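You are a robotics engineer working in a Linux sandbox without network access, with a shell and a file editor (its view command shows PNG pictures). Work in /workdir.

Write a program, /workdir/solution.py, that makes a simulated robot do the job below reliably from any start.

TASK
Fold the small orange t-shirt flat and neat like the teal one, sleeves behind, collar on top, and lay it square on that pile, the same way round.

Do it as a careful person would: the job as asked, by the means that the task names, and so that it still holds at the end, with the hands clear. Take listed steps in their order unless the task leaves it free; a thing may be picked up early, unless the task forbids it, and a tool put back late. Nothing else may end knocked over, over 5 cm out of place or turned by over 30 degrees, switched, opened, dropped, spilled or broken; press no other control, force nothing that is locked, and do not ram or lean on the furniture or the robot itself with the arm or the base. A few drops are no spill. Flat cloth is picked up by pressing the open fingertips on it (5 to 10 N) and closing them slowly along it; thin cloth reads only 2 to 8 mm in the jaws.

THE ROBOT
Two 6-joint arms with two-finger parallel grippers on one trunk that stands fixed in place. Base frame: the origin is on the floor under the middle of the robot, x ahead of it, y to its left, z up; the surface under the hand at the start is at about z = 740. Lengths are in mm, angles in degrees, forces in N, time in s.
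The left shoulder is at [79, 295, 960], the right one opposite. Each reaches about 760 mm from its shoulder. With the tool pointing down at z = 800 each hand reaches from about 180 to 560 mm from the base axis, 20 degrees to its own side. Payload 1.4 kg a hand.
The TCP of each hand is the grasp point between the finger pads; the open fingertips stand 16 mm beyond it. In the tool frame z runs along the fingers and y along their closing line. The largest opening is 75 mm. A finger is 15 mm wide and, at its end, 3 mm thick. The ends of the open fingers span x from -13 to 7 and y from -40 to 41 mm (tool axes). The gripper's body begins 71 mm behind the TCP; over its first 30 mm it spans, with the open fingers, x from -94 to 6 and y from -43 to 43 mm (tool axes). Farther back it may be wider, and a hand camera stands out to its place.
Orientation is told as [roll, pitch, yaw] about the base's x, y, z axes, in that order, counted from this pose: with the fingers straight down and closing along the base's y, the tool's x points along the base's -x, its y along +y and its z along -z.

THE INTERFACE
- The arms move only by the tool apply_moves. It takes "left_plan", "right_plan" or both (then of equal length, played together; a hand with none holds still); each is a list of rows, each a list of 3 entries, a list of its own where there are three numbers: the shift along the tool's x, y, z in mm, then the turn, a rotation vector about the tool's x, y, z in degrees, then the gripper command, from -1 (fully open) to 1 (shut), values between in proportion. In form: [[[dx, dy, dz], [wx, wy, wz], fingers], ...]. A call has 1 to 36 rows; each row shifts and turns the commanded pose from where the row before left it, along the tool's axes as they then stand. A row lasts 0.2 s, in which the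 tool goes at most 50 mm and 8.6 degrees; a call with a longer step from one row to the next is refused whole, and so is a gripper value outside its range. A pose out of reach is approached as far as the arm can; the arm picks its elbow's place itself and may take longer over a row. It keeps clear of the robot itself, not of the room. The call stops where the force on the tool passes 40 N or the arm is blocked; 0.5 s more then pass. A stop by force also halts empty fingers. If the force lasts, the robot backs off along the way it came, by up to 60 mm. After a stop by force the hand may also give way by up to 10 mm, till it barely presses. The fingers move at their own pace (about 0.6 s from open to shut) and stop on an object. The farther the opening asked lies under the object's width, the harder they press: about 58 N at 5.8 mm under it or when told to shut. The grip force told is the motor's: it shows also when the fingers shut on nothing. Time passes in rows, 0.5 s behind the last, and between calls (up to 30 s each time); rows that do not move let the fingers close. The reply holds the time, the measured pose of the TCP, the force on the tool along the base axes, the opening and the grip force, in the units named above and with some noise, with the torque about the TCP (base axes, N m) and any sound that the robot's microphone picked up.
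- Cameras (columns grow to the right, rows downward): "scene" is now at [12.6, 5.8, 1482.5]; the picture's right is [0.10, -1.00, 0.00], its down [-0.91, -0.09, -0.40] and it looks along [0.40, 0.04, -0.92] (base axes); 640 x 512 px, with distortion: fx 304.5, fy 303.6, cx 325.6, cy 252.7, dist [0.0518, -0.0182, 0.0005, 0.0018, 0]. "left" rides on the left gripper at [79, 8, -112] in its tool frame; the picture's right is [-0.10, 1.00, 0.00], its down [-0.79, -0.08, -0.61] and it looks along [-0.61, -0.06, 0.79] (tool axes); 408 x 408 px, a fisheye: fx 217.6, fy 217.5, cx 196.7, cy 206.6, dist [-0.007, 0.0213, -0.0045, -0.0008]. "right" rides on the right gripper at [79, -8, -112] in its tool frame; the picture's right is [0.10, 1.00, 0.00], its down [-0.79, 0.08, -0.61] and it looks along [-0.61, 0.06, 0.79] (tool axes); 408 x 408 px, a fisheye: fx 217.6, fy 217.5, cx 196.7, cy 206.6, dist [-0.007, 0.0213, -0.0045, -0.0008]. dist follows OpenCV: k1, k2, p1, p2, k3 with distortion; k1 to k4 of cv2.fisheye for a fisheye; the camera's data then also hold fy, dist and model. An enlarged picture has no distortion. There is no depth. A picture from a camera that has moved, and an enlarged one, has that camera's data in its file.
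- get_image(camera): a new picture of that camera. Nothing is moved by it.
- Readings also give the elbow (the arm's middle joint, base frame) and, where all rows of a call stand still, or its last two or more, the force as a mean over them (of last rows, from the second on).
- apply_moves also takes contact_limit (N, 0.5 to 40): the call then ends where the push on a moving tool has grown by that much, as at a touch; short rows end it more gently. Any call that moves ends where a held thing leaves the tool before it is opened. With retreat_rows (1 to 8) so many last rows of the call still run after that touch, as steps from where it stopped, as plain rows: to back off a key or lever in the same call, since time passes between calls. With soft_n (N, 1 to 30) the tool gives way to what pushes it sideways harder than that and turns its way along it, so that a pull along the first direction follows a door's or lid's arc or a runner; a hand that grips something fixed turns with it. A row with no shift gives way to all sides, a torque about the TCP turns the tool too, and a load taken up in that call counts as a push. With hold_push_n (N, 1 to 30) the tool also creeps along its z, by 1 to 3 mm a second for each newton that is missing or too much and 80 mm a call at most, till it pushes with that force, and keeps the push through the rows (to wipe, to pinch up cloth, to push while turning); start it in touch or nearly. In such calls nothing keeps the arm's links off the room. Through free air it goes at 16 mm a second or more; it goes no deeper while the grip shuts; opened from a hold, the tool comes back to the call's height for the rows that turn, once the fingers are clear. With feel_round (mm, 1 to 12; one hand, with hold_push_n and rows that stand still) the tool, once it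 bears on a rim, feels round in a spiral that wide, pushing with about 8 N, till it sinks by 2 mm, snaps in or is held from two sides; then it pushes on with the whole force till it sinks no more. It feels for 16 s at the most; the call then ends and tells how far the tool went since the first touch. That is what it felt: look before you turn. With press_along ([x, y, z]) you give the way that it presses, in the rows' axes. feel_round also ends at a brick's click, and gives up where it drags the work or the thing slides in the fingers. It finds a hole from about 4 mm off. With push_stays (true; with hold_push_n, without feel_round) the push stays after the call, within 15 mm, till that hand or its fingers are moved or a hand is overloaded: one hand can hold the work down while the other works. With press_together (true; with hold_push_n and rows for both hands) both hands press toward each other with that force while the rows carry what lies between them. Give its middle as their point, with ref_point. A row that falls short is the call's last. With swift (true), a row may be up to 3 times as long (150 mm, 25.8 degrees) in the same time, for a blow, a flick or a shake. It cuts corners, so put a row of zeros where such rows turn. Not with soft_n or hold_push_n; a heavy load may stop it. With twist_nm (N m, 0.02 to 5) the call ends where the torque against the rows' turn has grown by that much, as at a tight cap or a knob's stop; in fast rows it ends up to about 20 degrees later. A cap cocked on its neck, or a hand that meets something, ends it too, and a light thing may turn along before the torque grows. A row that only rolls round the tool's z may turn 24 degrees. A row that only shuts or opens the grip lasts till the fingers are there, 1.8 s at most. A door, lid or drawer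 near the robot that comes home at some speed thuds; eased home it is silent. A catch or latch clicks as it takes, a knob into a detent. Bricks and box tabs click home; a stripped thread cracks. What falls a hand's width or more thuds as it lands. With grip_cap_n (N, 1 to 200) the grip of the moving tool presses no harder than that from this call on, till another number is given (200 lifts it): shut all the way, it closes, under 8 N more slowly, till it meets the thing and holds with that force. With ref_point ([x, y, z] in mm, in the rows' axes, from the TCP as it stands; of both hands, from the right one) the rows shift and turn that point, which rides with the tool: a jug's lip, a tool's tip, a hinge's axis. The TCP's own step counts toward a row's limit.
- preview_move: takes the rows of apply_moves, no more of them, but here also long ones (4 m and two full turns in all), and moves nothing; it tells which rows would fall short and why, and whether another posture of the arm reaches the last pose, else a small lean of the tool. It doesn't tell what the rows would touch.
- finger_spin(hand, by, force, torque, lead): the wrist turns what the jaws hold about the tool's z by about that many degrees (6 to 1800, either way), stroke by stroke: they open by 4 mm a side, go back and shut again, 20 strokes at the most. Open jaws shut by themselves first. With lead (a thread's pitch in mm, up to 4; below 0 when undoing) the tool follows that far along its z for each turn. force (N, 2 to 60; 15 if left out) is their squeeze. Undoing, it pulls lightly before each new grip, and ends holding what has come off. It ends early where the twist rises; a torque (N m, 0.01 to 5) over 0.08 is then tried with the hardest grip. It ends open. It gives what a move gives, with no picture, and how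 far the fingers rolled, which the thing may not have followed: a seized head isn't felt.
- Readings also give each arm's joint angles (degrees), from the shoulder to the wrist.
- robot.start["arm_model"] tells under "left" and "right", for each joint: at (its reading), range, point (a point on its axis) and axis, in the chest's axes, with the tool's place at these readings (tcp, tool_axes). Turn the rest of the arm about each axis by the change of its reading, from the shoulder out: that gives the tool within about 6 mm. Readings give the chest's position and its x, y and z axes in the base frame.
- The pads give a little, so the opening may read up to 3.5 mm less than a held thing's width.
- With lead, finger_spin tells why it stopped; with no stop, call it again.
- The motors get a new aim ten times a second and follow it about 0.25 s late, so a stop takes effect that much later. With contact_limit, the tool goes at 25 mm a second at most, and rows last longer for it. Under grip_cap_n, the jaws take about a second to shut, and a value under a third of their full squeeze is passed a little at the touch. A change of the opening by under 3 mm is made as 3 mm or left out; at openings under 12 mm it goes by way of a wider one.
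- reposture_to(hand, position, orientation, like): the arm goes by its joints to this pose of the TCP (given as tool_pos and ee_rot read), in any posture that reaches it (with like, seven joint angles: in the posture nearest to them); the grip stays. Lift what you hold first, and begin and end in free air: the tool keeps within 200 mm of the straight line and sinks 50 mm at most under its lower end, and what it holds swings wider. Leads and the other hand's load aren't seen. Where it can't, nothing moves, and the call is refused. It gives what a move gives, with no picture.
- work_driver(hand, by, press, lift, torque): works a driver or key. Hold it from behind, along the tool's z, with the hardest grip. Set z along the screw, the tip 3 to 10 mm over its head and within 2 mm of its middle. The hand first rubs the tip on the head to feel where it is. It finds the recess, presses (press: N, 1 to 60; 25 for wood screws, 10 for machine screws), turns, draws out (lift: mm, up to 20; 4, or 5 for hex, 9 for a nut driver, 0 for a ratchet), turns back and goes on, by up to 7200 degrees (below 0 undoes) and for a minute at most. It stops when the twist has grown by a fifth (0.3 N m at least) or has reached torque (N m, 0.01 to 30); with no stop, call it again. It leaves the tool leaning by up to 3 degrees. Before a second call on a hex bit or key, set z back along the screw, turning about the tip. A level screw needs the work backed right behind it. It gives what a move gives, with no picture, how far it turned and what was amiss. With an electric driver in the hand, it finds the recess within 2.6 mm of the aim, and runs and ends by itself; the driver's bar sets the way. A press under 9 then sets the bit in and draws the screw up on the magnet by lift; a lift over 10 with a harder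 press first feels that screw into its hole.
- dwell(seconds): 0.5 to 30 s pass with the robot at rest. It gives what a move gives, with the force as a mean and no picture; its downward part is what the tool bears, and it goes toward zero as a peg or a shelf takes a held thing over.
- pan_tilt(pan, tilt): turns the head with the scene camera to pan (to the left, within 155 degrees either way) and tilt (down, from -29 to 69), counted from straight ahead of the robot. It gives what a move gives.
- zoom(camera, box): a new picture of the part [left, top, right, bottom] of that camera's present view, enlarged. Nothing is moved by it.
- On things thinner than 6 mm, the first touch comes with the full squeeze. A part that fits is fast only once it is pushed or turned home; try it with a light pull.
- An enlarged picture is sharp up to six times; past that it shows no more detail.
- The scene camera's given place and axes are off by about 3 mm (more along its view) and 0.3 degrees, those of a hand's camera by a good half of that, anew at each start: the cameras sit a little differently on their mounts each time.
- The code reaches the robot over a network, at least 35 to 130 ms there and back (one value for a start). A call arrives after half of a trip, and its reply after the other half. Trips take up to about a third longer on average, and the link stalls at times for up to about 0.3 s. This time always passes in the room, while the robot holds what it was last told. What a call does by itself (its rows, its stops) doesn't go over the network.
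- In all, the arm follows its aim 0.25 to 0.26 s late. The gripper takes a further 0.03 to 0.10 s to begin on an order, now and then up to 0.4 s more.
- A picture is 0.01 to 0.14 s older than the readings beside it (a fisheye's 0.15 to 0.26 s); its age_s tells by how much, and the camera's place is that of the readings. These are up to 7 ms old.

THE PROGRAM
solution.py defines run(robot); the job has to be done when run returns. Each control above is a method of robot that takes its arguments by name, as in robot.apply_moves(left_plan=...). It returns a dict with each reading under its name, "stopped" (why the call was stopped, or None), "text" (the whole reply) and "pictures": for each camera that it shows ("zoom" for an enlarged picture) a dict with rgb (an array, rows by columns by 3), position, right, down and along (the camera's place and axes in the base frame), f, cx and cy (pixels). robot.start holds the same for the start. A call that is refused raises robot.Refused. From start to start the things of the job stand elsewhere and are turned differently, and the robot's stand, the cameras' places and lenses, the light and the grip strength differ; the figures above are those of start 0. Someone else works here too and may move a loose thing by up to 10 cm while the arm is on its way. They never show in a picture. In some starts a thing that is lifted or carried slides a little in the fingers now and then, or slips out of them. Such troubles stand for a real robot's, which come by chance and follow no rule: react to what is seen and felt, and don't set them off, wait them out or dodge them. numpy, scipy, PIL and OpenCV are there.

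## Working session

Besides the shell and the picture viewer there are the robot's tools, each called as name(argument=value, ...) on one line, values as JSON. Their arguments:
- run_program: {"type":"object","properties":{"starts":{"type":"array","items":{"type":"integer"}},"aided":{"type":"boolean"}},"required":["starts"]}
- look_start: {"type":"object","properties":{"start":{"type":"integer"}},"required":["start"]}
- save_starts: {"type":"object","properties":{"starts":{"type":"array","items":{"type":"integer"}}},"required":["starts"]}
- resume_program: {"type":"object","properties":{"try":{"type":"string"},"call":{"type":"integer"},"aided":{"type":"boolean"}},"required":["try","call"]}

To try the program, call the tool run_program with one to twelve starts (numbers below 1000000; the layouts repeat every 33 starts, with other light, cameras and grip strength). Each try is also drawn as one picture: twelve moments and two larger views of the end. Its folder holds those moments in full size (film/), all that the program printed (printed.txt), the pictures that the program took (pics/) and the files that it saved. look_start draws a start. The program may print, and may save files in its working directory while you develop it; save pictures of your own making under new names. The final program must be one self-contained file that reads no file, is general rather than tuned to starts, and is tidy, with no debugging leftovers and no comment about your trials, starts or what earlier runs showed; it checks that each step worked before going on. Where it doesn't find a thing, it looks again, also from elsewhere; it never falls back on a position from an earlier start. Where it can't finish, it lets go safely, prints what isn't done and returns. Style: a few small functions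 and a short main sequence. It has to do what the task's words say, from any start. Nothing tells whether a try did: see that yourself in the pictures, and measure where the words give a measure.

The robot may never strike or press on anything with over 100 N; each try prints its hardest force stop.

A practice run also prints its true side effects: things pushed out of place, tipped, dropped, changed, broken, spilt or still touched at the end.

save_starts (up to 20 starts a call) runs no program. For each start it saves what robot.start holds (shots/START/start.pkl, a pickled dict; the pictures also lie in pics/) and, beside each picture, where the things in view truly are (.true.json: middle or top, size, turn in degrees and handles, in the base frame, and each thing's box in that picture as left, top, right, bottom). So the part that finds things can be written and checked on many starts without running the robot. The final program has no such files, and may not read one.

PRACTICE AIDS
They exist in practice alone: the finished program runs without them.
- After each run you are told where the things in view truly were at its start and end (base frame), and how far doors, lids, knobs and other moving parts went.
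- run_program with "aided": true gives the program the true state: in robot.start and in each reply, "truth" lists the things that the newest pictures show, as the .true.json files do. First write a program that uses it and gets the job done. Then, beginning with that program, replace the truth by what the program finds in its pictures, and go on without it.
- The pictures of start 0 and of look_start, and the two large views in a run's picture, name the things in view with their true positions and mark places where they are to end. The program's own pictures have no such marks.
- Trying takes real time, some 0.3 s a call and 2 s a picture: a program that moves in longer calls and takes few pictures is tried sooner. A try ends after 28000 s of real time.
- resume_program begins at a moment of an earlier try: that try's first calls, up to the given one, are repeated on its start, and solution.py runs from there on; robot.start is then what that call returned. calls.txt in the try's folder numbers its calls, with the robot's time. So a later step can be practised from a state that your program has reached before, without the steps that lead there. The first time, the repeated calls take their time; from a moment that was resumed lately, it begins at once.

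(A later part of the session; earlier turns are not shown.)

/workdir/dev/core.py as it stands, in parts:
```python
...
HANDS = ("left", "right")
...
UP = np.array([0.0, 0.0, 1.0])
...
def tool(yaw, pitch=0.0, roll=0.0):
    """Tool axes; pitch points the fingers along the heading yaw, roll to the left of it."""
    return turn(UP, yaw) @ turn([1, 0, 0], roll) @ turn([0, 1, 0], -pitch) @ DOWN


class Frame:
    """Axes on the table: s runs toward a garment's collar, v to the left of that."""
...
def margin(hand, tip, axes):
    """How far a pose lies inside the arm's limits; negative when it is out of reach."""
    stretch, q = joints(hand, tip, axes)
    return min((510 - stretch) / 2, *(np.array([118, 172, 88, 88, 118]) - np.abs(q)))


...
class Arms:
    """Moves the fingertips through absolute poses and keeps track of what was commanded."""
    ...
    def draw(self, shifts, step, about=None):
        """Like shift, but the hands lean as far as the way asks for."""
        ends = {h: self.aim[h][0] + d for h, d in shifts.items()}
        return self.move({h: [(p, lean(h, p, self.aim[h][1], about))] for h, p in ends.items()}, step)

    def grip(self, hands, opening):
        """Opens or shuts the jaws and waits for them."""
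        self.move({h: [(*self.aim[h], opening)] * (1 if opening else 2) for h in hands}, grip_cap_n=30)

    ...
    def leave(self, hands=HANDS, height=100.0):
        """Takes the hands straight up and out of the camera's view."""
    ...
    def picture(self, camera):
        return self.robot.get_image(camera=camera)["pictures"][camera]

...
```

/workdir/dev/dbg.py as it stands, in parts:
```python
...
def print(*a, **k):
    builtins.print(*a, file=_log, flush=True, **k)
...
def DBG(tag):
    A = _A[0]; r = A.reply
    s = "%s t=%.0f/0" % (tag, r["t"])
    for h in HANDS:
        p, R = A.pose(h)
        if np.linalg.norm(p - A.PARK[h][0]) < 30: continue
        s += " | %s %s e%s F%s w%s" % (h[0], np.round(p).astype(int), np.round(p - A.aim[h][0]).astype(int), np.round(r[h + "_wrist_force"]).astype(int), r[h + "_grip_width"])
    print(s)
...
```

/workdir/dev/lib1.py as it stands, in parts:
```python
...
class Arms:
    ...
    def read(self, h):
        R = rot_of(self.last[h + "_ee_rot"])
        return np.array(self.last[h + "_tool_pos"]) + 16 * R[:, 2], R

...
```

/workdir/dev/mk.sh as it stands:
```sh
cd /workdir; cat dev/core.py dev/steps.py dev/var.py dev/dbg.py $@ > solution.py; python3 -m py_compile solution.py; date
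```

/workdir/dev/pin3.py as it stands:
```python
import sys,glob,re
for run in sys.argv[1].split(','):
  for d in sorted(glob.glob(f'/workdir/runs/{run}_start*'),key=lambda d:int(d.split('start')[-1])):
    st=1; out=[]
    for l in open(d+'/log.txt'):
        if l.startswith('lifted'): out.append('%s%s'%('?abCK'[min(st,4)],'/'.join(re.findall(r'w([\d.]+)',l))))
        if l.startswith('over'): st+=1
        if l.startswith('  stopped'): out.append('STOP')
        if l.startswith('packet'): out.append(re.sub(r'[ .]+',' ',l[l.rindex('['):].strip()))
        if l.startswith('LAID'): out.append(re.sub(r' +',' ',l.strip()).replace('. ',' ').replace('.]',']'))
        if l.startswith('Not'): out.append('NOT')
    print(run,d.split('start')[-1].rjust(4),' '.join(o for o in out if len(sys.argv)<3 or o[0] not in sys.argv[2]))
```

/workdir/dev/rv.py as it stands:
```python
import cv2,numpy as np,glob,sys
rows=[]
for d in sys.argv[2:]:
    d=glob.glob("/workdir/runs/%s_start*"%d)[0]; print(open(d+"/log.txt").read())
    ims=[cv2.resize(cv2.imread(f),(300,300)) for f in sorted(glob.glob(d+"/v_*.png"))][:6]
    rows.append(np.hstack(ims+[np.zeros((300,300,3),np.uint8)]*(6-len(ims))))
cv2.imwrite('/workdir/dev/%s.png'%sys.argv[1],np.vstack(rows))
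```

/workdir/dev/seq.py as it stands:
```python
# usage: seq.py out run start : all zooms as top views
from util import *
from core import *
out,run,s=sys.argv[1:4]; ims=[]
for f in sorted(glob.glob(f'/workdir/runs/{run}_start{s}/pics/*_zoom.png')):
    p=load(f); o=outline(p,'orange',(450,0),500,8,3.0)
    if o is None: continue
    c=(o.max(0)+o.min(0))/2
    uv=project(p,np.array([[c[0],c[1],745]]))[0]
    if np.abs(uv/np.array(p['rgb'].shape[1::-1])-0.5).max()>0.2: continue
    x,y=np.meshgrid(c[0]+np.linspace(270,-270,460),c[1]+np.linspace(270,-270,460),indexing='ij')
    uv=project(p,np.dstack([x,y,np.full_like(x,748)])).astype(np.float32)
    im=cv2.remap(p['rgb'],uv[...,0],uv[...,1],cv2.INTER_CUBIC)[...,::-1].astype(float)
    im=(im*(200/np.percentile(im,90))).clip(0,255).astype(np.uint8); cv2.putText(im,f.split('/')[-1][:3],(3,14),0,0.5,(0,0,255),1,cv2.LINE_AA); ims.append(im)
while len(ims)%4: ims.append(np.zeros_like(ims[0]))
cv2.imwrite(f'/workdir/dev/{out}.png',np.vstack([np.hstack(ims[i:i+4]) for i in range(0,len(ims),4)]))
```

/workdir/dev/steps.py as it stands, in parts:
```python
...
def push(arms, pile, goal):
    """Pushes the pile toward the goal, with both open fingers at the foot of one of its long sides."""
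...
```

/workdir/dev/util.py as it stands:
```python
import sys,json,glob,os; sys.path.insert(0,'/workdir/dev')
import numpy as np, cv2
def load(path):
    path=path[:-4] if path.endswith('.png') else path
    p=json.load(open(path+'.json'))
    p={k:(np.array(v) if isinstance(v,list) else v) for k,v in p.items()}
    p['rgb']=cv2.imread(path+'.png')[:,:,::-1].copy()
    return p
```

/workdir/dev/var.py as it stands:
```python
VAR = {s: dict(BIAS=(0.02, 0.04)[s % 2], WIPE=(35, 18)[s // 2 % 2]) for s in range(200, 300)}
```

```bash
cd /workdir/dev; ls ../runs | tail -1; R=$(ls ../runs | tail -1 | cut -c1-3); python3 pin3.py $R; S=213,217,226,228,230,235,236,237,238,239,240,243; python3 end.py a $R $S 400; python3 strips.py b $R; python3 top.py $R | cut -c1-110
```

```text
072_start243
072  213 a1.8/2.4 b1.6/3.4 C3.6/2.8 [227 190 ] K4.2/3.6 NOT LAID [-0 10] -6.3 [232 212] [-120 -94] [109 119]
072  217 a2.0/2.0 b3.0/2.8 C3.2/3.0 [224 185 ] K4.0/4.0 LAID [-4 4] -2.6 [221 191] [-115 -90] [107 102]
072  226 a2.1/3.9 b3.0/3.9 C3.2/2.5 [225 185 ] K2.1/4.6 NOT LAID [-8 18] -5.5 [224 195] [-123 -78] [108 121]
072  228 a3.4/2.3 b2.7/3.6 C1.6/3.1 [232 187 ] K2.9/5.9 LAID [-5 3] 0.4 [233 199] [-122 -100] [112 100]
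072  230 a2.0/2.2 b2.9/3.5 C3.3/1.8 [228 172 ] K5.3/5.3 LAID [3 3] 1.4 [219 185] [-107 -88] [112 95]
072  235 a0.0/32.9 a3.5/3.0 b2.8/3.2 C3.5/0.0 C3.5/2.3 [222 194 ] K3.5/1.6 NOT LAID [-3 25] -7.3 [231 200] [-117 -78] [106 132]
072  236 a2.1/2.1 b2.1/2.7 C2.9/2.7 [228 169 ] K1.9/5.7 LAID [-7 -7] 4.8 [219 176] [-117 -98] [105 81]
072  237 a1.8/3.6 NOT
072  238 a2.1/3.5 b1.8/2.4 C1.4/2.8 [226 181 ] K2.1/4.9 LAID [-7 6] -0.2 [226 196] [-119 -92] [106 104]
072  239 a2.5/3.7 b3.5/3.7 C1.8/2.8 [231 170 ] K5.1/5.1 LAID [-6 8] 1.0 [223 185] [-119 -84] [104 100]
072  240 a2.6/3.6 b2.7/3.9 C2.6/2.4 [224 174 ] K4.8/4.6 LAID [2 5] 2.5 [216 175] [-105 -85] [109 92]
072  243 a2.6/3.5 b2.9/2.9 C3.2/0.0 C3.2/2.6 [199 185 ] K4.2/4.5 LAID [ 1 -1] 0.7 [210 198] [-104 -98] [106 100]
213 collar v -13.1 (tips [-17.   1.] [-31. -27.]) sides@60   97  -90 crease v   -3| strip collar v  7.4 grab v
217 collar v  21.5 (tips [-25.  46.] [-18.  -3.]) sides@60   88  -94 crease v   -2| strip collar v -2.9 grab v
226 collar v  -0.4 (tips [-30.  48.] [-26. -48.]) sides@60   94  -90 crease v    2| strip collar v -4.8 grab v
228 collar v -23.9 (tips [-36.  20.] [-32. -68.]) sides@60   81 -105 crease v  -13| strip collar v  6.8 grab v
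230 collar v   1.3 (tips [-17.  49.] [-25. -47.]) sides@60   81  -89 crease v   -4| strip collar v  1.5 grab v
235 collar v  14.8 (tips [-35.  61.] [-34. -31.]) sides@60  116  -75 crease v   25| strip collar v  6.0 grab v
236 collar v  -3.2 (tips [-17.  41.] [-26. -48.]) sides@60   79  -87 crease v   -0| strip collar v -13.0 grab 
None
238 collar v -11.0 (tips [-32.  37.] [-43. -59.]) sides@60   82  -96 crease v  -16| strip collar v -1.8 grab v
239 collar v -13.9 (tips [-28.  27.] [-42. -55.]) sides@60   79  -91 crease v  -12| strip collar v -1.2 grab v
240 collar v  -7.4 (tips [-15.  37.] [-19. -51.]) sides@60   84  -86 crease v    6| strip collar v  0.3 grab v
243 collar v   3.6 (tips [-3.  8.] [-3. -0.]) sides@60   83  -93 crease v    2| strip collar v -8.6 grab v  52
```

View /workdir/dev/a.png

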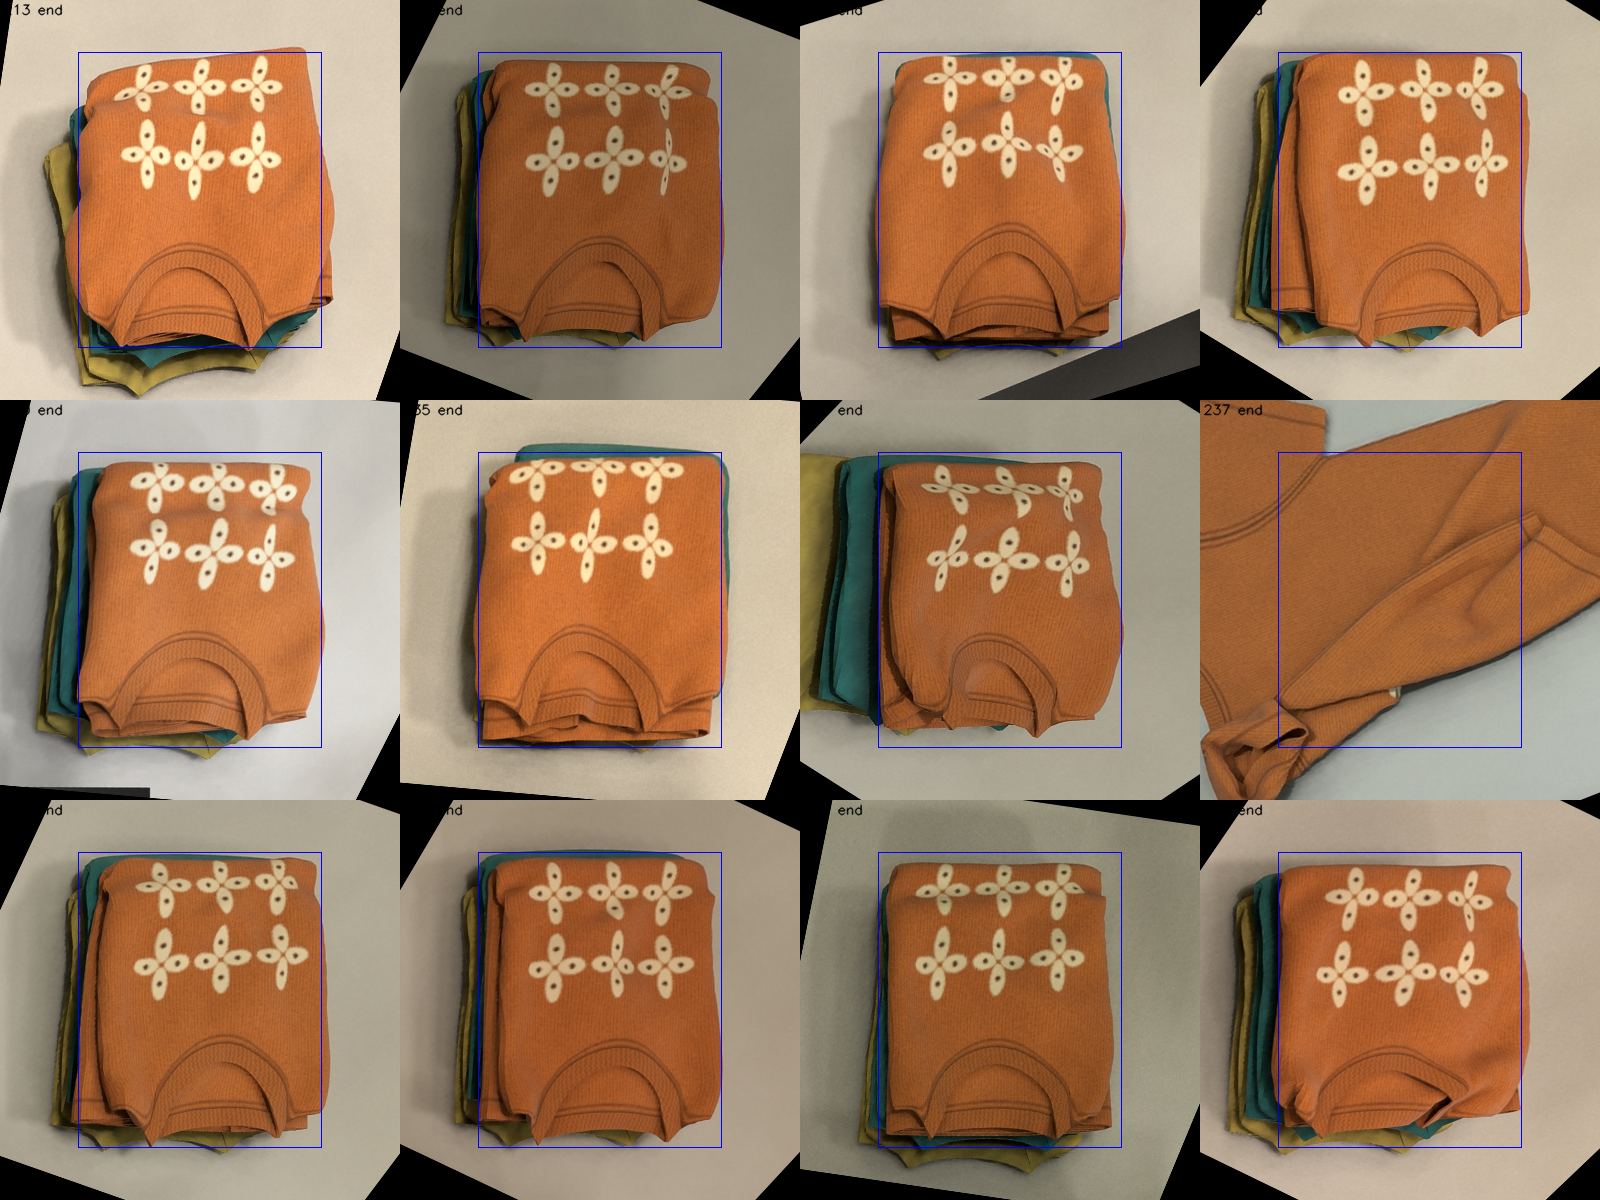

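View /workdir/dev/b.png

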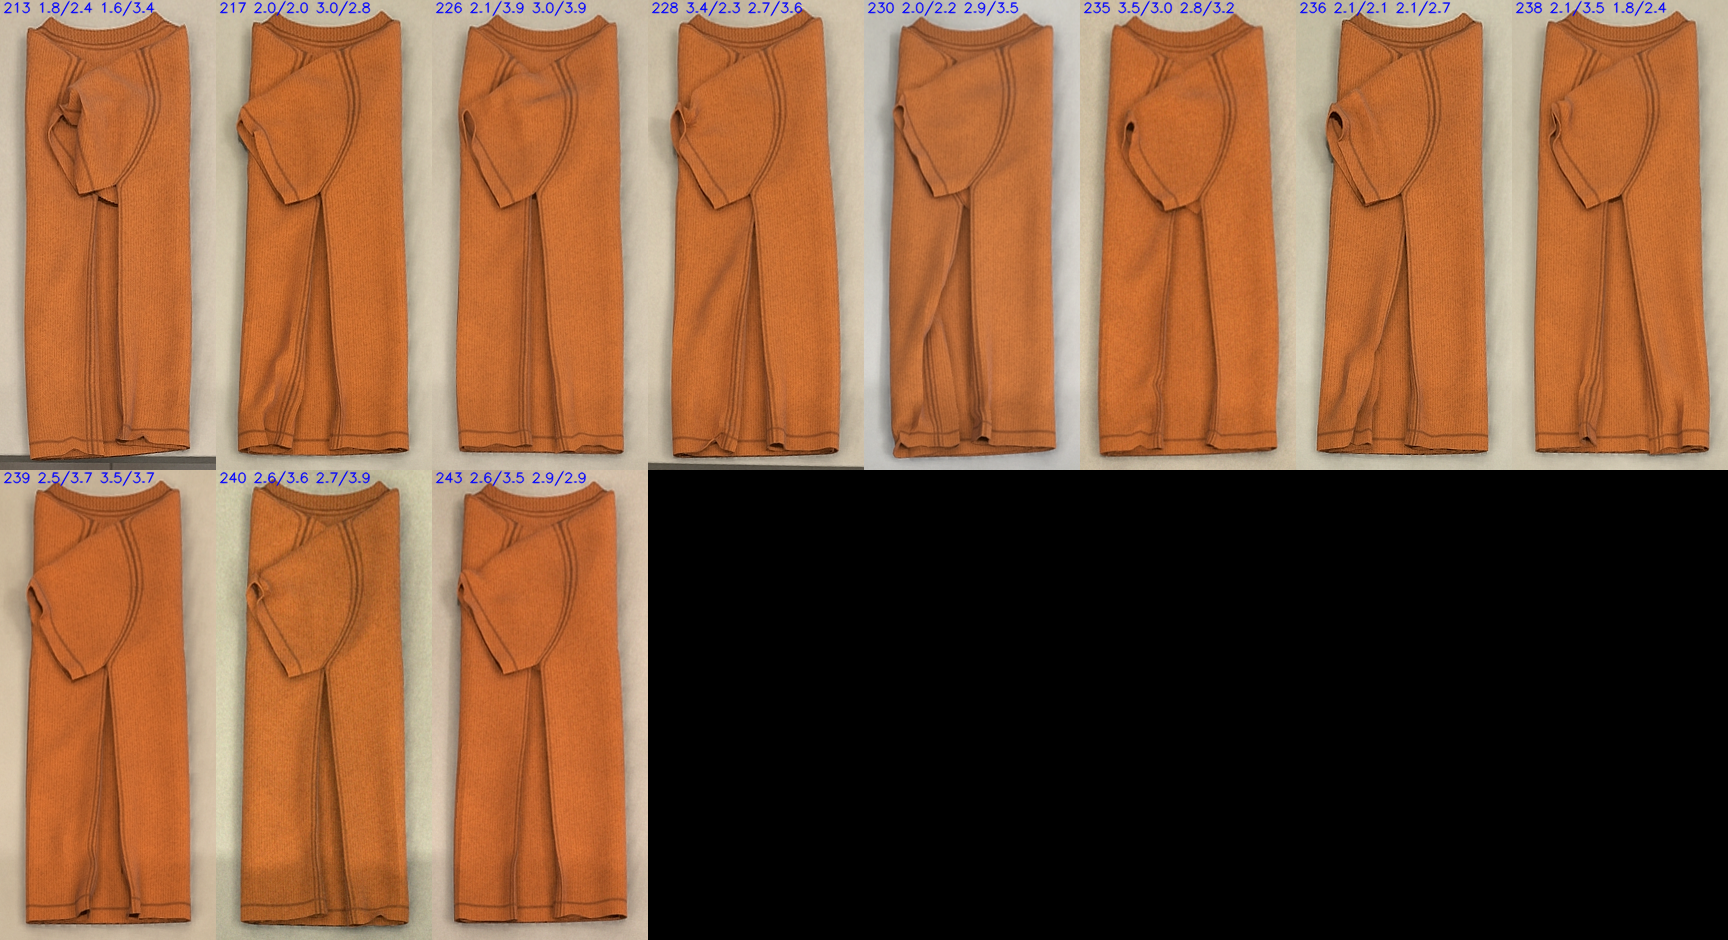

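```bash
cd /workdir/runs; cat 072_start237/log.txt | cut -c1-260; cat 072_start237/printed.txt | head; echo; tail -22 072_start236/log.txt | cut -c1-200; for s in 213 226 235; do echo; grep -A12 "^teal" 072_start$s/log.txt | cut -c1-200 | grep -v pressed | head -7; done; cd ../dev; python3 seq.py a 072 237
```

```text
{'BIAS': 0.04, 'WIPE': 35}
frame [731. 143.] 177.4 gap 1.3 v+ [165. 165.] v- [-165. -165.] ext [  -1. -257.] [449. 257.]
frame [ 508. -110.] 91.8 gap 3.4 v+ [165. 164.] v- [-165. -161.] ext [   2. -256.] [447. 254.]
pressed {'left': [-2.0, 2.0, -3.1]} t=39/0 | l [264 219 743] e[ 2 -1 11] F[-3 -1 14] w32.7 | r [ 364 -101  741] e[ 1  4 17] F[-1  0  9] w33.0
pressed {'right': [2.0, -3.0, 0.1]} t=39/0 | l [264 219 743] e[ 2 -1 11] F[-3 -1 14] w32.7 | r [ 364 -101  741] e[ 1  4 17] F[-1  0  9] w33.0
pressed {'left': [-2.0, 0.0, -0.7]} t=43/0 | l [262 220 743] e[ 1 -2 11] F[-1  1 15] w33.0 | r [ 364 -101  742] e[ 1  4 17] F[-1  0  9] w33.0
lifted [0. 0.] t=49/0 | l [258 225 757] e[-3  2  0] F[ 0  0 -1] w1.8 | r [ 361 -107  749] e[-3 -2 -6] F[ 1  1 -1] w3.6
over t=52/0 | l [520 227 758] e[-1 -2  4] F[0 0 1] w1.8 | r [436 -99 758] e[-2  0  4] F[0 0 1] w3.6
frame [451. -60.] 82.5 gap 17.3 v+ [-15.  56.] v- [-155. -170.] ext [   8. -258.] [446.  95.]
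Not done: the shirt does not lie as it should for the next fold

pressed {'left': [2.0, 2.0, 0.0]} t=157/0 | l [640  58 750] e[ 9 -2 24] F[-1  0  4] w33.0 | r [642 -57 743] e[13  4 23] F[-1 -1  3] w33.0
pressed {'right': [-1.0, 1.0, 0.0]} t=157/0 | l [640  58 750] e[ 9 -2 24] F[-1  0  4] w33.0 | r [642 -57 743] e[13  4 23] F[-1 -1  3] w33.0
lifted [-2.5  0.5] t=164/0 | l [629  56 754] e[ -2  -3 -11] F[ 1 -1  0] w2.9 | r [629 -60 745] e[  0   1 -11] F[ 4  2 -1] w2.7
trim [12.  6.] turn 1.4
over t=170/0 | l [290  60 772] e[ 1 -1  7] F[0 0 1] w2.9 | r [294 -43 771] e[3 2 6] F[0 1 2] w2.7
push [ 417. -563.] 18.9 goal [ 390. -270.] -8
beside t=187/0 | r [ 442 -661  758] e[ 0 -6  7] F[0 1 2] w75.0
pushed t=191/0 | r [ 349 -370  751] e[ 2 -4  1] F[ 2 -2  0] w75.0
teal [ 385. -285.] -13.3 [219. 183.]
packet [340.  11.] 3.7 [228. 169.]
pressed {'left': [6.0, 0.0, 0.0]} t=206/0 | l [437  75 752] e[ 6 -4 18] F[-1  1  6] w33.0 | r [445 -45 749] e[ 7  5 19] F[-1 -1  7] w32.1
pressed {'right': [0.0, 0.0, 0.0]} t=206/0 | l [437  75 752] e[ 6 -4 18] F[-1  1  6] w33.0 | r [445 -45 749] e[ 7  5 19] F[-1 -1  7] w32.1
pressed {'left': [5.0, 0.0, 0.0]} t=210/0 | l [440  76 752] e[ 4 -4 18] F[-2  1  5] w33.0 | r [445 -45 749] e[ 7  5 19] F[-1 -1  6] w31.9
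pressed {'left': [-2.0, -0.0, 0.0]} t=214/0 | l [447  76 752] e[ 5 -4 18] F[-1  0  5] w33.0 | r [445 -45 749] e[ 7  5 19] F[-1 -1  7] w31.9
lifted [-2.5  0.5] t=221/0 | l [439  80 762] e[-3  0 -4] F[ 2 -2 -2] w1.9 | r [437 -49 753] e[ 0  2 -8] F[ 2  1 -2] w5.7
down t=232/0 | l [ 487 -243  811] e[-7 -1 -6] F[-2  1  0] w1.9 | r [ 461 -366  799] e[-2  7  2] F[-2  1  0] w5.7
LAID [-7. -7.] 4.8 [219. 176.] [-117.  -98.] [105.  81.]
push [ 376. -290.] -8.5 goal [ 412. -572.] 17
beside t=253/0 | r [ 380 -190  752] e[ 2  4 -3] F[ 2  2 -1] w22.7
  !! margin right [ 353. -487.  758.] 345.0 [ 43. 110.  45. -32. 119.]
pushed t=258/0 | r [ 357 -486  765] e[4 1 7] F[-3  1  4] w22.5
orange [ 411. -585.] 31.0 [218. 192.]

teal [ 503. -262.] 15.4 [219. 187.]
packet [332.  18.] 3.8 [227. 190.]
lifted [ 3. -4.] t=223/0 | l [416  87 764] e[-1  1 -4] F[ 1 -2 -1] w4.2 | r [430 -49 754] e[-3  3 -6] F[ 1  2 -2] w3.6
down t=234/0 | l [ 571 -171  811] e[-6 -4 -7] F[-1  0  0] w4.0 | r [ 611 -304  802] e[-4  3  5] F[-3  1  0] w3.6
Not done: the shirt is on the pile, but its size or an edge is 26 mm off
LAID [-0. 10.] -6.3 [232. 212.] [-120.  -94.] [109. 119.]
push [ 500. -252.] 9.1 goal [ 545. -336.] 5

teal [ 379. -244.] -21.8 [219. 181.]
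packet [340.  -1.] 5.7 [225. 185.]
lifted [-1.4  2. ] t=206/0 | l [420  69 762] e[ 1  0 -6] F[ 0 -1 -1] w2.1 | r [437 -64 755] e[-4  1 -9] F[-1  0 -2] w4.6
down t=216/0 | l [ 493 -212  812] e[-2  2 -2] F[-3  2  0] w2.1 | r [ 438 -344  799] e[-3  1  2] F[-2  1  0] w4.6
Not done: the shirt is on the pile, but its size or an edge is 30 mm off
LAID [-8. 18.] -5.5 [224. 195.] [-123.  -78.] [108. 121.]
push [ 379. -224.] -27.3 goal [ 320. -369.] -20

teal [ 386. -298.] -0.8 [220. 185.]
packet [332.  20.] 17.7 [222. 194.]
lifted [-10.8  -1.7] t=305/0 | l [390 110 767] e[-2 -1 -5] F[ 1  0 -1] w3.5 | r [437 -30 750] e[ -1  -3 -11] F[ 3  2 -1] w1.6
down t=316/0 | l [ 480 -224  812] e[-2 -1 -8] F[0 0 0] w3.5 | r [ 480 -379  799] e[-1 -2  2] F[-2  1  1] w1.6
Not done: the shirt is on the pile, but its size or an edge is 40 mm off
LAID [-3. 25.] -7.3 [231. 200.] [-117.  -78.] [106. 132.]
push [ 383. -273.] -8.1 goal [ 383. -356.] -7
```

View /workdir/runs/072_start237/film.png

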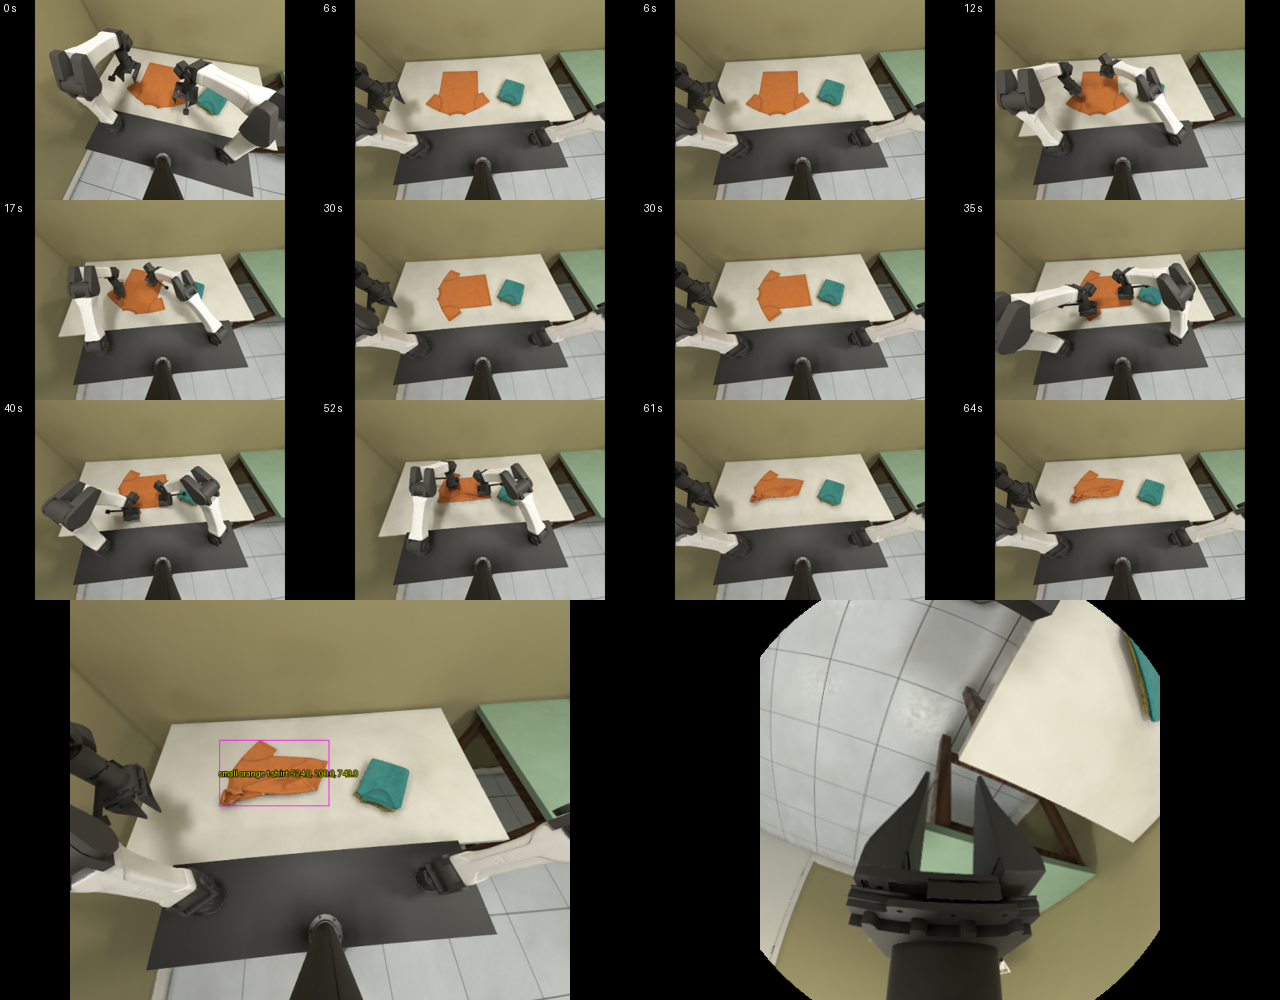

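```bash
cd /workdir/dev; awk '$2>47 && $2<62' ../runs/072_start237/calls.txt; cat > exp_hook.py <<'E'
def run(robot):
    arms = Arms(robot)
    for h in HANDS: arms.aim[h] = (arms.aim[h][0] - 4 * UP, arms.aim[h][1])
    frame = Frame((508, -110), 91.8); side = 1
    n = [0]
    def shot():
        cv2.imwrite("v_%d.png" % n[0], arms.picture("left")["rgb"][60:300, 80:320, ::-1]); n[0] += 1; DBG("s")
    shot()
    arms.grip(HANDS, 14); shot()
    arms.draw({"left": -side * 60 * frame.v, "right": -side * 25 * frame.v}, 15, frame.s); shot()
    arms.draw({h: UP * 40 for h in HANDS}, 30); shot()
    arms.draw({h: UP * 45 for h in HANDS}, 30); shot()
    arms.leave(); shot()
E
bash mk.sh dev/exp_hook.py
```

```text
39 48.5 s apply_moves
40 49.2 s apply_moves
41 52.2 s apply_moves
42 53.2 s apply_moves
43 55.0 s apply_moves
44 56.1 s apply_moves
45 60.7 s apply_moves
46 60.8 s get_image
47 60.9 s zoom
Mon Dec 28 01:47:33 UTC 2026
```

resume_program(try="072_start237", call=41)

```text
start 237: the program ran to its end; ended at 63 s after 12 calls; force stops 0; side effects: none; picture: runs/073_start237/film.png
truly, at the start (base frame, mm): small orange t-shirt middle [498.0, 158.0, 742.0], its own corners (two of the hem, then the upper outer ends) [[736.0, 315.0, 742.0], [722.0, -18.0, 742.0], [372.0, -89.0, 743.0], [394.0, 415.0, 743.0]], the middle of its top edge [295.0, 167.0, 742.0], 100% lying open; folded teal t-shirt middle [442.0, -287.0, 771.0], turned 61.0 degrees; folded yellow t-shirt middle [439.0, -280.0, 750.0], turned 59.0 degrees
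truly, at the end (base frame, mm): small orange t-shirt middle [532.0, 173.0, 749.0], its own corners (two of the hem, then the upper outer ends) [[627.0, -78.0, 742.0], [524.0, -4.0, 754.0], [484.0, 284.0, 784.0], [745.0, 263.0, 741.0]], the middle of its top edge [495.0, 355.0, 742.0], 64% lying open
```

```bash
cd /workdir/dev; python3 rv.py a 073
```

```text
{'BIAS': 0.04, 'WIPE': 35}
s t=52/0 | l [520 227 758] e[0 0 4] F[-1  0  0] w1.8 | r [436 -99 758] e[0 0 4] F[0 0 1] w3.6
over t=52/0 | l [520 227 758] e[0 0 4] F[-1  0  0] w1.8 | r [436 -99 758] e[0 0 4] F[0 0 1] w3.6
s t=53/0 | l [521 226 758] e[ 1 -1  4] F[-1  0  1] w13.8 | r [437 -99 757] e[1 0 4] F[-1  0  0] w13.5
s t=55/0 | l [581 226 759] e[ 1 -3  5] F[-6  1  0] w13.8 | r [463 -95 758] e[2 3 4] F[-3 -2  0] w13.5
s t=56/0 | l [578 228 786] e[-2 -1 -8] F[-1  0 -1] w13.8 | r [457 -99 787] e[-4 -1 -6] F[ 0  0 -1] w13.5
s t=57/0 | l [578 229 832] e[-2  0 -7] F[2 0 0] w13.8 | r [ 459 -100  832] e[-2 -2 -7] F[ 0  0 -1] w13.5
s t=63/0
```

View /workdir/dev/a.png

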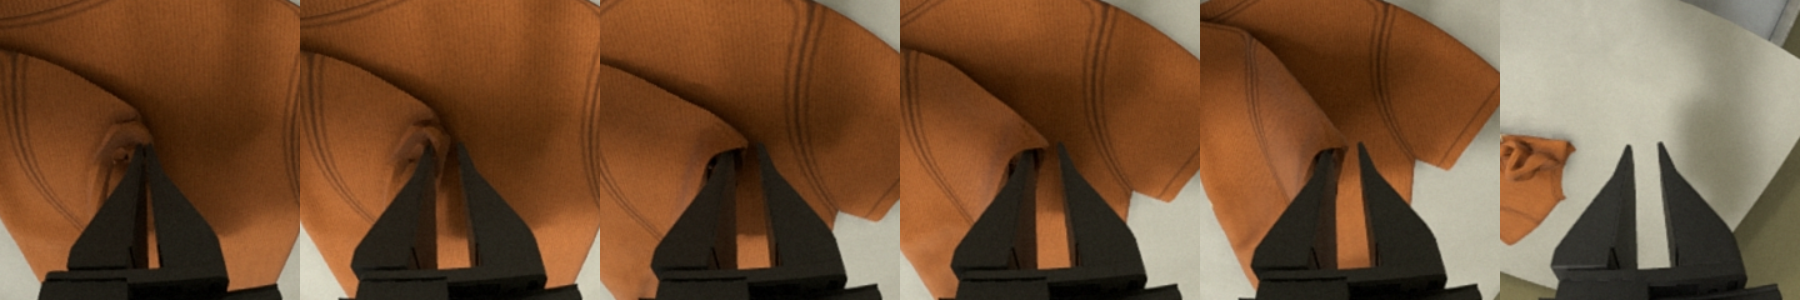

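```bash
cd /workdir/dev; cat > exp_hook.py <<'E'
def run(robot):
    arms = Arms(robot)
    for h in HANDS: arms.aim[h] = (arms.aim[h][0] - 4 * UP, arms.aim[h][1])
    frame = Frame((508, -110), 91.8); side = 1
    n = [0]
    def shot():
        cv2.imwrite("v_%d.png" % n[0], robot.zoom(camera="left", box=[130, 110, 270, 250])["pictures"]["zoom"]["rgb"][..., ::-1]); n[0] += 1; DBG("s")
    arms.grip(HANDS, 14)
    arms.draw({"left": -side * 60 * frame.v, "right": -side * 25 * frame.v}, 15, frame.s); shot()
    arms.draw({h: UP * 40 for h in HANDS}, 30); shot()
    arms.grip(["left"], 75); shot()
    arms.draw({"left": UP * 30}, 30); shot()
    arms.draw({"left": UP * 50}, 30); shot()
    arms.draw({"left": UP * 50}, 30); shot()
E
bash mk.sh dev/exp_hook.py
```

```text
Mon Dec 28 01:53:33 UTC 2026
```

resume_program(try="072_start237", call=41)

```text
start 237: the program ran to its end; ended at 60 s after 13 calls; force stops 0; side effects: none; picture: runs/074_start237/film.png
truly, at the start (base frame, mm): small orange t-shirt middle [498.0, 158.0, 742.0], its own corners (two of the hem, then the upper outer ends) [[736.0, 315.0, 742.0], [722.0, -18.0, 742.0], [372.0, -89.0, 743.0], [394.0, 415.0, 743.0]], the middle of its top edge [295.0, 167.0, 742.0], 100% lying open; folded teal t-shirt middle [442.0, -287.0, 771.0], turned 61.0 degrees; folded yellow t-shirt middle [439.0, -280.0, 750.0], turned 59.0 degrees
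truly, at the end (base frame, mm): small orange t-shirt middle [529.0, 125.0, 745.0], its own corners (two of the hem, then the upper outer ends) [[657.0, -98.0, 742.0], [483.0, -108.0, 756.0], [562.0, 230.0, 748.0], [729.0, 248.0, 742.0]], the middle of its top edge [477.0, 325.0, 742.0], 72% lying open; folded yellow t-shirt middle [439.0, -280.0, 750.0], turned 59.0 degrees; folded teal t-shirt middle [442.0, -287.0, 771.0], turned 61.0 degrees
```

```bash
cd /workdir/dev; python3 rv.py a 074
```

```text
{'BIAS': 0.04, 'WIPE': 35}
over t=52/0 | l [520 227 758] e[0 0 4] F[-1  0  0] w1.8 | r [436 -99 758] e[0 0 4] F[0 0 1] w3.6
s t=55/0 | l [581 226 758] e[ 1 -2  4] F[-6  1  1] w13.8 | r [463 -96 758] e[1 3 5] F[-2 -1  0] w13.5
s t=56/0 | l [575 228 785] e[-4  0 -9] F[-3  0 -1] w13.8 | r [458 -99 788] e[-3 -1 -6] F[ 1  2 -2] w13.5
s t=57/0 | l [578 229 790] e[-2  0 -4] F[ 3 -1  1] w75.0 | r [458 -99 788] e[-3 -1 -6] F[0 0 0] w13.5
s t=58/0 | l [579 229 818] e[ 0  0 -6] F[ 5 -2  0] w75.0 | r [458 -99 788] e[-3 -1 -6] F[0 0 0] w13.5
s t=59/0 | l [577 230 865] e[-3  1 -9] F[ 4 -1 -1] w75.0 | r [458 -99 788] e[-3 -1 -6] F[ 1  0 -1] w13.5
s t=60/0 | l [578 230 916] e[-2  1 -8] F[-3  1 -1] w75.0 | r [458 -99 788] e[-3 -1 -6] F[0 0 0] w13.5
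```

View /workdir/dev/a.png

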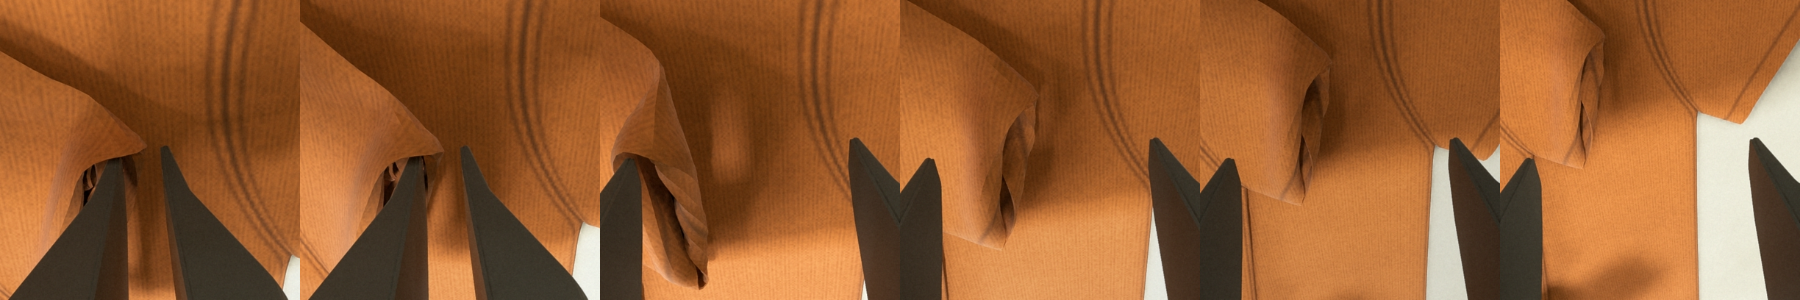

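```bash
cd /workdir/dev; cat > pp.py <<'E'
import re,glob,sys
exec(open('core.py').read()+open('steps.py').read())
def pose(tip,yaw):
    options = [(abs(a) + 3 * abs(b), tool(yaw, a, b),a,b) for a in range(-20, 21, 5) for b in range(-30, 31, 3)]
    o=min(options, key=lambda o: o[0] + 20 * max(0, 4 - margin("right", tip, o[1]))); return o[2],o[3],round(margin("right",tip,o[1]))
class A:
    def approach(s,*a): return False
    def leave(s,*a): pass
rec=[]
old=push_pose
def push_pose(tip,yaw): rec.append((pose(tip,yaw),round(yaw))); return old(tip,yaw)
for d in sorted(sum((glob.glob(f'/workdir/runs/{r}_start*') for r in sys.argv[1:]),[])):
    for l in open(d+'/log.txt'):
        if l.startswith('push ['):
            n=[float(x) for x in re.findall(r"-?\d+\.?\d*",l)]; rec.clear()
            push(A(),Frame(n[:2],n[2]),Frame(n[3:5],n[5])); print(d[-12:],n,[r[0] for r in rec[2:-1:2]])
E
python3 pp.py 064 065 072 | cut -c1-170
```

```text
064_start212 [441.0, -491.0, -22.6, 460.0, -270.0, 12.0] [(0, 0, 26), (0, 0, 33), (0, 0, 33), (0, 0, 27)]
064_start212 [470.0, -273.0, 11.7, 441.0, -488.0, -14.0] [(0, 0, 39), (0, 0, 38), (0, 0, 36), (0, 0, 34)]
064_start213 [548.0, -347.0, 10.6, 490.0, -260.0, 20.0] [(20, 9, 4), (15, 6, 6), (15, 0, 4), (5, 0, 6)]
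064_start213 [502.0, -261.0, 14.7, 546.0, -343.0, 10.0] [(0, 0, 37), (0, 0, 34), (0, 0, 32), (0, 0, 30)]
064_start215 [366.0, -502.0, -12.2, 390.0, -300.0, 0.0] [(0, 0, 41), (0, 0, 47), (0, 0, 51), (0, 0, 50)]
064_start215 [390.0, -294.0, 3.1, 363.0, -503.0, -4.0] [(0, 0, 48), (0, 0, 40), (0, 0, 30), (0, 0, 20)]
064_start216 [352.0, -294.0, -11.6, 380.0, -240.0, -12.0] [(0, 0, 37), (0, 0, 37), (0, 0, 35), (0, 0, 31)]
064_start216 [372.0, -240.0, -12.9, 349.0, -293.0, -10.0] [(0, 0, 45), (0, 0, 48), (0, 0, 51), (0, 0, 54)]
064_start217 [357.0, -377.0, 25.0, 380.0, -240.0, -8.0] [(0, 0, 51), (0, 0, 53), (0, 0, 40), (0, 0, 29)]
064_start217 [368.0, -241.0, -4.4, 346.0, -369.0, 23.0] [(0, 0, 49), (0, 0, 50), (0, 0, 37), (0, 0, 21)]
064_start218 [466.0, -315.0, 0.5, 460.0, -270.0, 12.0] [(0, 0, 27), (0, 0, 26), (0, 0, 25), (0, 0, 24)]
064_start218 [457.0, -253.0, 12.6, 463.0, -302.0, 4.0] [(0, 0, 41), (0, 0, 41), (0, 0, 41), (0, 0, 40)]
064_start219 [443.0, -335.0, 31.6, 410.0, -260.0, 16.0] [(0, 0, 27), (0, 0, 41), (0, 0, 47), (0, 0, 52)]
064_start219 [415.0, -269.0, 12.0, 444.0, -334.0, 28.0] [(0, 0, 44), (0, 0, 35), (0, 0, 25), (0, 0, 14)]
064_start220 [353.0, -363.0, -17.8, 390.0, -250.0, -16.0] [(0, 0, 48), (0, 0, 42), (0, 0, 35), (0, 0, 28)]
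064_start220 [380.0, -256.0, -15.3, 343.0, -362.0, -15.0] [(0, 0, 47), (0, 0, 51), (0, 0, 54), (0, 0, 53)]
064_start221 [359.0, -335.0, 1.5, 390.0, -260.0, -12.0] [(0, 0, 47), (0, 0, 43), (0, 0, 38), (0, 0, 35)]
064_start221 [391.0, -278.0, -15.9, 362.0, -337.0, 0.0] [(0, 0, 46), (0, 0, 51), (0, 0, 53), (0, 0, 47)]
064_start222 [426.0, -561.0, -5.0, 420.0, -290.0, 8.0] [(10, 0, 10), (0, 0, 23), (0, 0, 42), (0, 0, 47)]
064_start222 [415.0, -293.0, 8.7, 425.0, -560.0, -1.0] [(0, 0, 42), (0, 0, 32), (0, 0, 21), (0, 0, 11)]
064_start223 [556.0, -476.0, 18.8, 480.0, -260.0, 20.0] [(20, 15, 8), (20, 0, 9), (0, 0, 5), (0, 0, 27)]
064_start223 [480.0, -242.0, 14.5, 551.0, -468.0, 18.0] [(0, 0, 40), (0, 0, 28), (0, 0, 16), (0, 0, 5)]
065_start224 [449.0, -434.0, 1.4, 430.0, -290.0, 12.0] [(0, 0, 20), (0, 0, 32), (0, 0, 41), (0, 0, 43)]
065_start224 [425.0, -295.0, 12.8, 442.0, -437.0, 5.0] [(0, 0, 38), (0, 0, 33), (0, 0, 28), (0, 0, 23)]
065_start225 [339.0, -468.0, 22.1, 390.0, -250.0, -16.0] [(0, 0, 44), (0, 0, 54), (0, 0, 43), (0, 0, 29)]
065_start225 [382.0, -248.0, -19.1, 342.0, -457.0, 13.0] [(0, 0, 46), (0, 0, 56), (0, 0, 37), (0, 0, 10)]
065_start226 [324.0, -389.0, -12.9, 390.0, -250.0, -16.0] [(0, 0, 46), (0, 0, 42), (0, 0, 39), (0, 0, 28)]
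065_start226 [387.0, -228.0, -27.8, 329.0, -373.0, -21.0] [(0, 0, 43), (0, 0, 50), (0, 0, 55), (0, 0, 48)]
065_start227 [429.0, -338.0, 9.0, 420.0, -290.0, 12.0] [(0, 0, 41), (0, 0, 42), (0, 0, 44), (0, 0, 45)]
065_start227 [419.0, -292.0, 14.4, 425.0, -340.0, 15.0] [(0, 0, 37), (0, 0, 34), (0, 0, 32), (0, 0, 29)]
065_start228 [437.0, -392.0, 30.3, 400.0, -290.0, 12.0] [(0, 0, 20), (0, 0, 40), (0, 0, 47), (0, 0, 53)]
065_start228 [392.0, -293.0, 6.8, 432.0, -394.0, 27.0] [(0, 0, 47), (0, 0, 34), (0, 0, 20), (0, 0, 4)]
065_start229 [407.0, -355.0, -19.1, 420.0, -270.0, 0.0] [(0, 0, 40), (0, 0, 41), (0, 0, 42), (0, 0, 43)]
065_start229 [429.0, -273.0, 3.0, 410.0, -362.0, -12.0] [(0, 0, 42), (0, 0, 44), (0, 0, 44), (0, 0, 45)]
065_start230 [304.0, -511.0, -3.9, 390.0, -250.0, -16.0] [(0, 0, 47), (0, 0, 55), (0, 0, 46), (0, 0, 28)]
065_start230 [406.0, -237.0, -17.9, 316.0, -485.0, -5.0] [(0, 0, 40), (0, 0, 52), (0, 0, 44), (0, 0, 24)]
065_start231 [451.0, -384.0, 24.1, 420.0, -290.0, 12.0] [(0, 0, 18), (0, 0, 35), (0, 0, 44), (0, 0, 49)]
065_start231 [411.0, -288.0, 14.9, 450.0, -385.0, 28.0] [(0, 0, 38), (0, 0, 28), (0, 0, 17), (0, 0, 5)]
065_start232 [366.0, -415.0, 6.6, 390.0, -310.0, 4.0] [(0, 0, 51), (0, 0, 53), (0, 0, 55), (0, 0, 56)]
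065_start232 [376.0, -314.0, 4.9, 363.0, -415.0, 9.0] [(0, 0, 44), (0, 0, 38), (0, 0, 31), (0, 0, 24)]
065_start233 [425.0, -471.0, 30.7, 390.0, -310.0, 4.0] [(0, 0, 7), (0, 0, 36), (0, 0, 49), (0, 0, 55)]
065_start233 [384.0, -314.0, -6.0, 420.0, -468.0, 22.0] [(0, 0, 55), (0, 0, 38), (0, 0, 18), (-20, 0, 6)]
065_start234 [379.0, -423.0, 24.6, 390.0, -300.0, 0.0] [(0, 0, 44), (0, 0, 51), (0, 0, 56), (0, 0, 45)]
065_start234 [361.0, -293.0, 1.8, 369.0, -421.0, 20.0] [(0, 0, 52), (0, 0, 40), (0, 0, 26), (0, 0, 10)]
065_start235 [386.0, -380.0, 0.7, 390.0, -300.0, 0.0] [(0, 0, 49), (0, 0, 51), (0, 0, 53), (0, 0, 51)]
065_start235 [382.0, -273.0, -6.4, 381.0, -357.0, -5.0] [(0, 0, 52), (0, 0, 54), (0, 0, 52), (0, 0, 47)]
072_start213 [547.0, -346.0, 10.6, 490.0, -260.0, 20.0] [(20, 9, 5), (20, 3, 4), (15, 0, 5), (5, 0, 6)]
072_start213 [500.0, -252.0, 9.1, 545.0, -336.0, 5.0] [(0, 0, 44), (0, 0, 41), (0, 0, 38), (0, 0, 36)]
072_start217 [355.0, -375.0, 25.0, 380.0, -240.0, -8.0] [(0, 0, 52), (0, 0, 52), (0, 0, 40), (0, 0, 29)]
072_start217 [367.0, -247.0, -10.9, 350.0, -373.0, 16.0] [(0, 0, 50), (0, 0, 55), (0, 0, 41), (0, 0, 27)]
072_start226 [323.0, -389.0, -12.9, 390.0, -250.0, -16.0] [(0, 0, 46), (0, 0, 42), (0, 0, 39), (0, 0, 28)]
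072_start226 [379.0, -224.0, -27.3, 320.0, -369.0, -20.0] [(0, 0, 43), (0, 0, 50), (0, 0, 56), (0, 0, 45)]
072_start228 [437.0, -391.0, 30.4, 400.0, -290.0, 12.0] [(0, 0, 20), (0, 0, 40), (0, 0, 47), (0, 0, 53)]
072_start228 [394.0, -290.0, 5.2, 431.0, -391.0, 26.0] [(0, 0, 49), (0, 0, 36), (0, 0, 22), (0, 0, 6)]
072_start230 [303.0, -511.0, -3.9, 390.0, -250.0, -16.0] [(0, 0, 47), (0, 0, 56), (0, 0, 45), (0, 0, 28)]
072_start230 [391.0, -258.0, -18.6, 306.0, -509.0, -6.0] [(0, 0, 45), (0, 0, 55), (0, 0, 41), (0, 0, 19)]
072_start230 [338.0, -518.0, -0.1, 306.0, -509.0, -2.0] [(0, 0, 22), (0, 0, 30), (0, 0, 38), (0, 0, 43)]
072_start230 [326.0, -482.0, -2.8, 306.0, -509.0, -3.0] [(0, 0, 23), (0, 0, 21), (0, 0, 20), (0, 0, 18)]
072_start235 [386.0, -381.0, 0.6, 390.0, -300.0, 0.0] [(0, 0, 49), (0, 0, 51), (0, 0, 53), (0, 0, 51)]
072_start235 [383.0, -273.0, -8.1, 383.0, -356.0, -7.0] [(0, 0, 52), (0, 0, 54), (0, 0, 54), (0, 0, 49)]
072_start236 [417.0, -563.0, 18.9, 390.0, -270.0, -8.0] [(10, 0, 4), (0, 0, 29), (0, 0, 51), (0, 0, 41)]
072_start236 [376.0, -290.0, -8.5, 412.0, -572.0, 17.0] [(0, 0, 54), (0, 0, 38), (0, 0, 11), (-20, 30, 0)]
072_start238 [413.0, -401.0, 9.9, 400.0, -310.0, 8.0] [(0, 0, 40), (0, 0, 44), (0, 0, 47), (0, 0, 50)]
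072_start238 [387.0, -297.0, 6.3, 405.0, -397.0, 9.0] [(0, 0, 46), (0, 0, 40), (0, 0, 33), (0, 0, 26)]
072_start239 [407.0, -388.0, 18.3, 390.0, -310.0, 8.0] [(0, 0, 41), (0, 0, 45), (0, 0, 50), (0, 0, 53)]
072_start239 [374.0, -300.0, 7.0, 399.0, -382.0, 17.0] [(0, 0, 47), (0, 0, 38), (0, 0, 30), (0, 0, 20)]
072_start240 [363.0, -296.0, -6.6, 390.0, -240.0, -8.0] [(0, 0, 41), (0, 0, 41), (0, 0, 39), (0, 0, 35)]
072_start240 [383.0, -232.0, -2.9, 366.0, -291.0, -4.0] [(0, 0, 45), (0, 0, 47), (0, 0, 50), (0, 0, 52)]
072_start243 [427.0, -479.0, 28.1, 390.0, -310.0, 4.0] [(0, 0, 4), (0, 0, 34), (0, 0, 48), (0, 0, 56)]
072_start243 [387.0, -321.0, -0.7, 429.0, -480.0, 23.0] [(0, 0, 49), (0, 0, 32), (0, 0, 13), (-20, 9, 4)]
```

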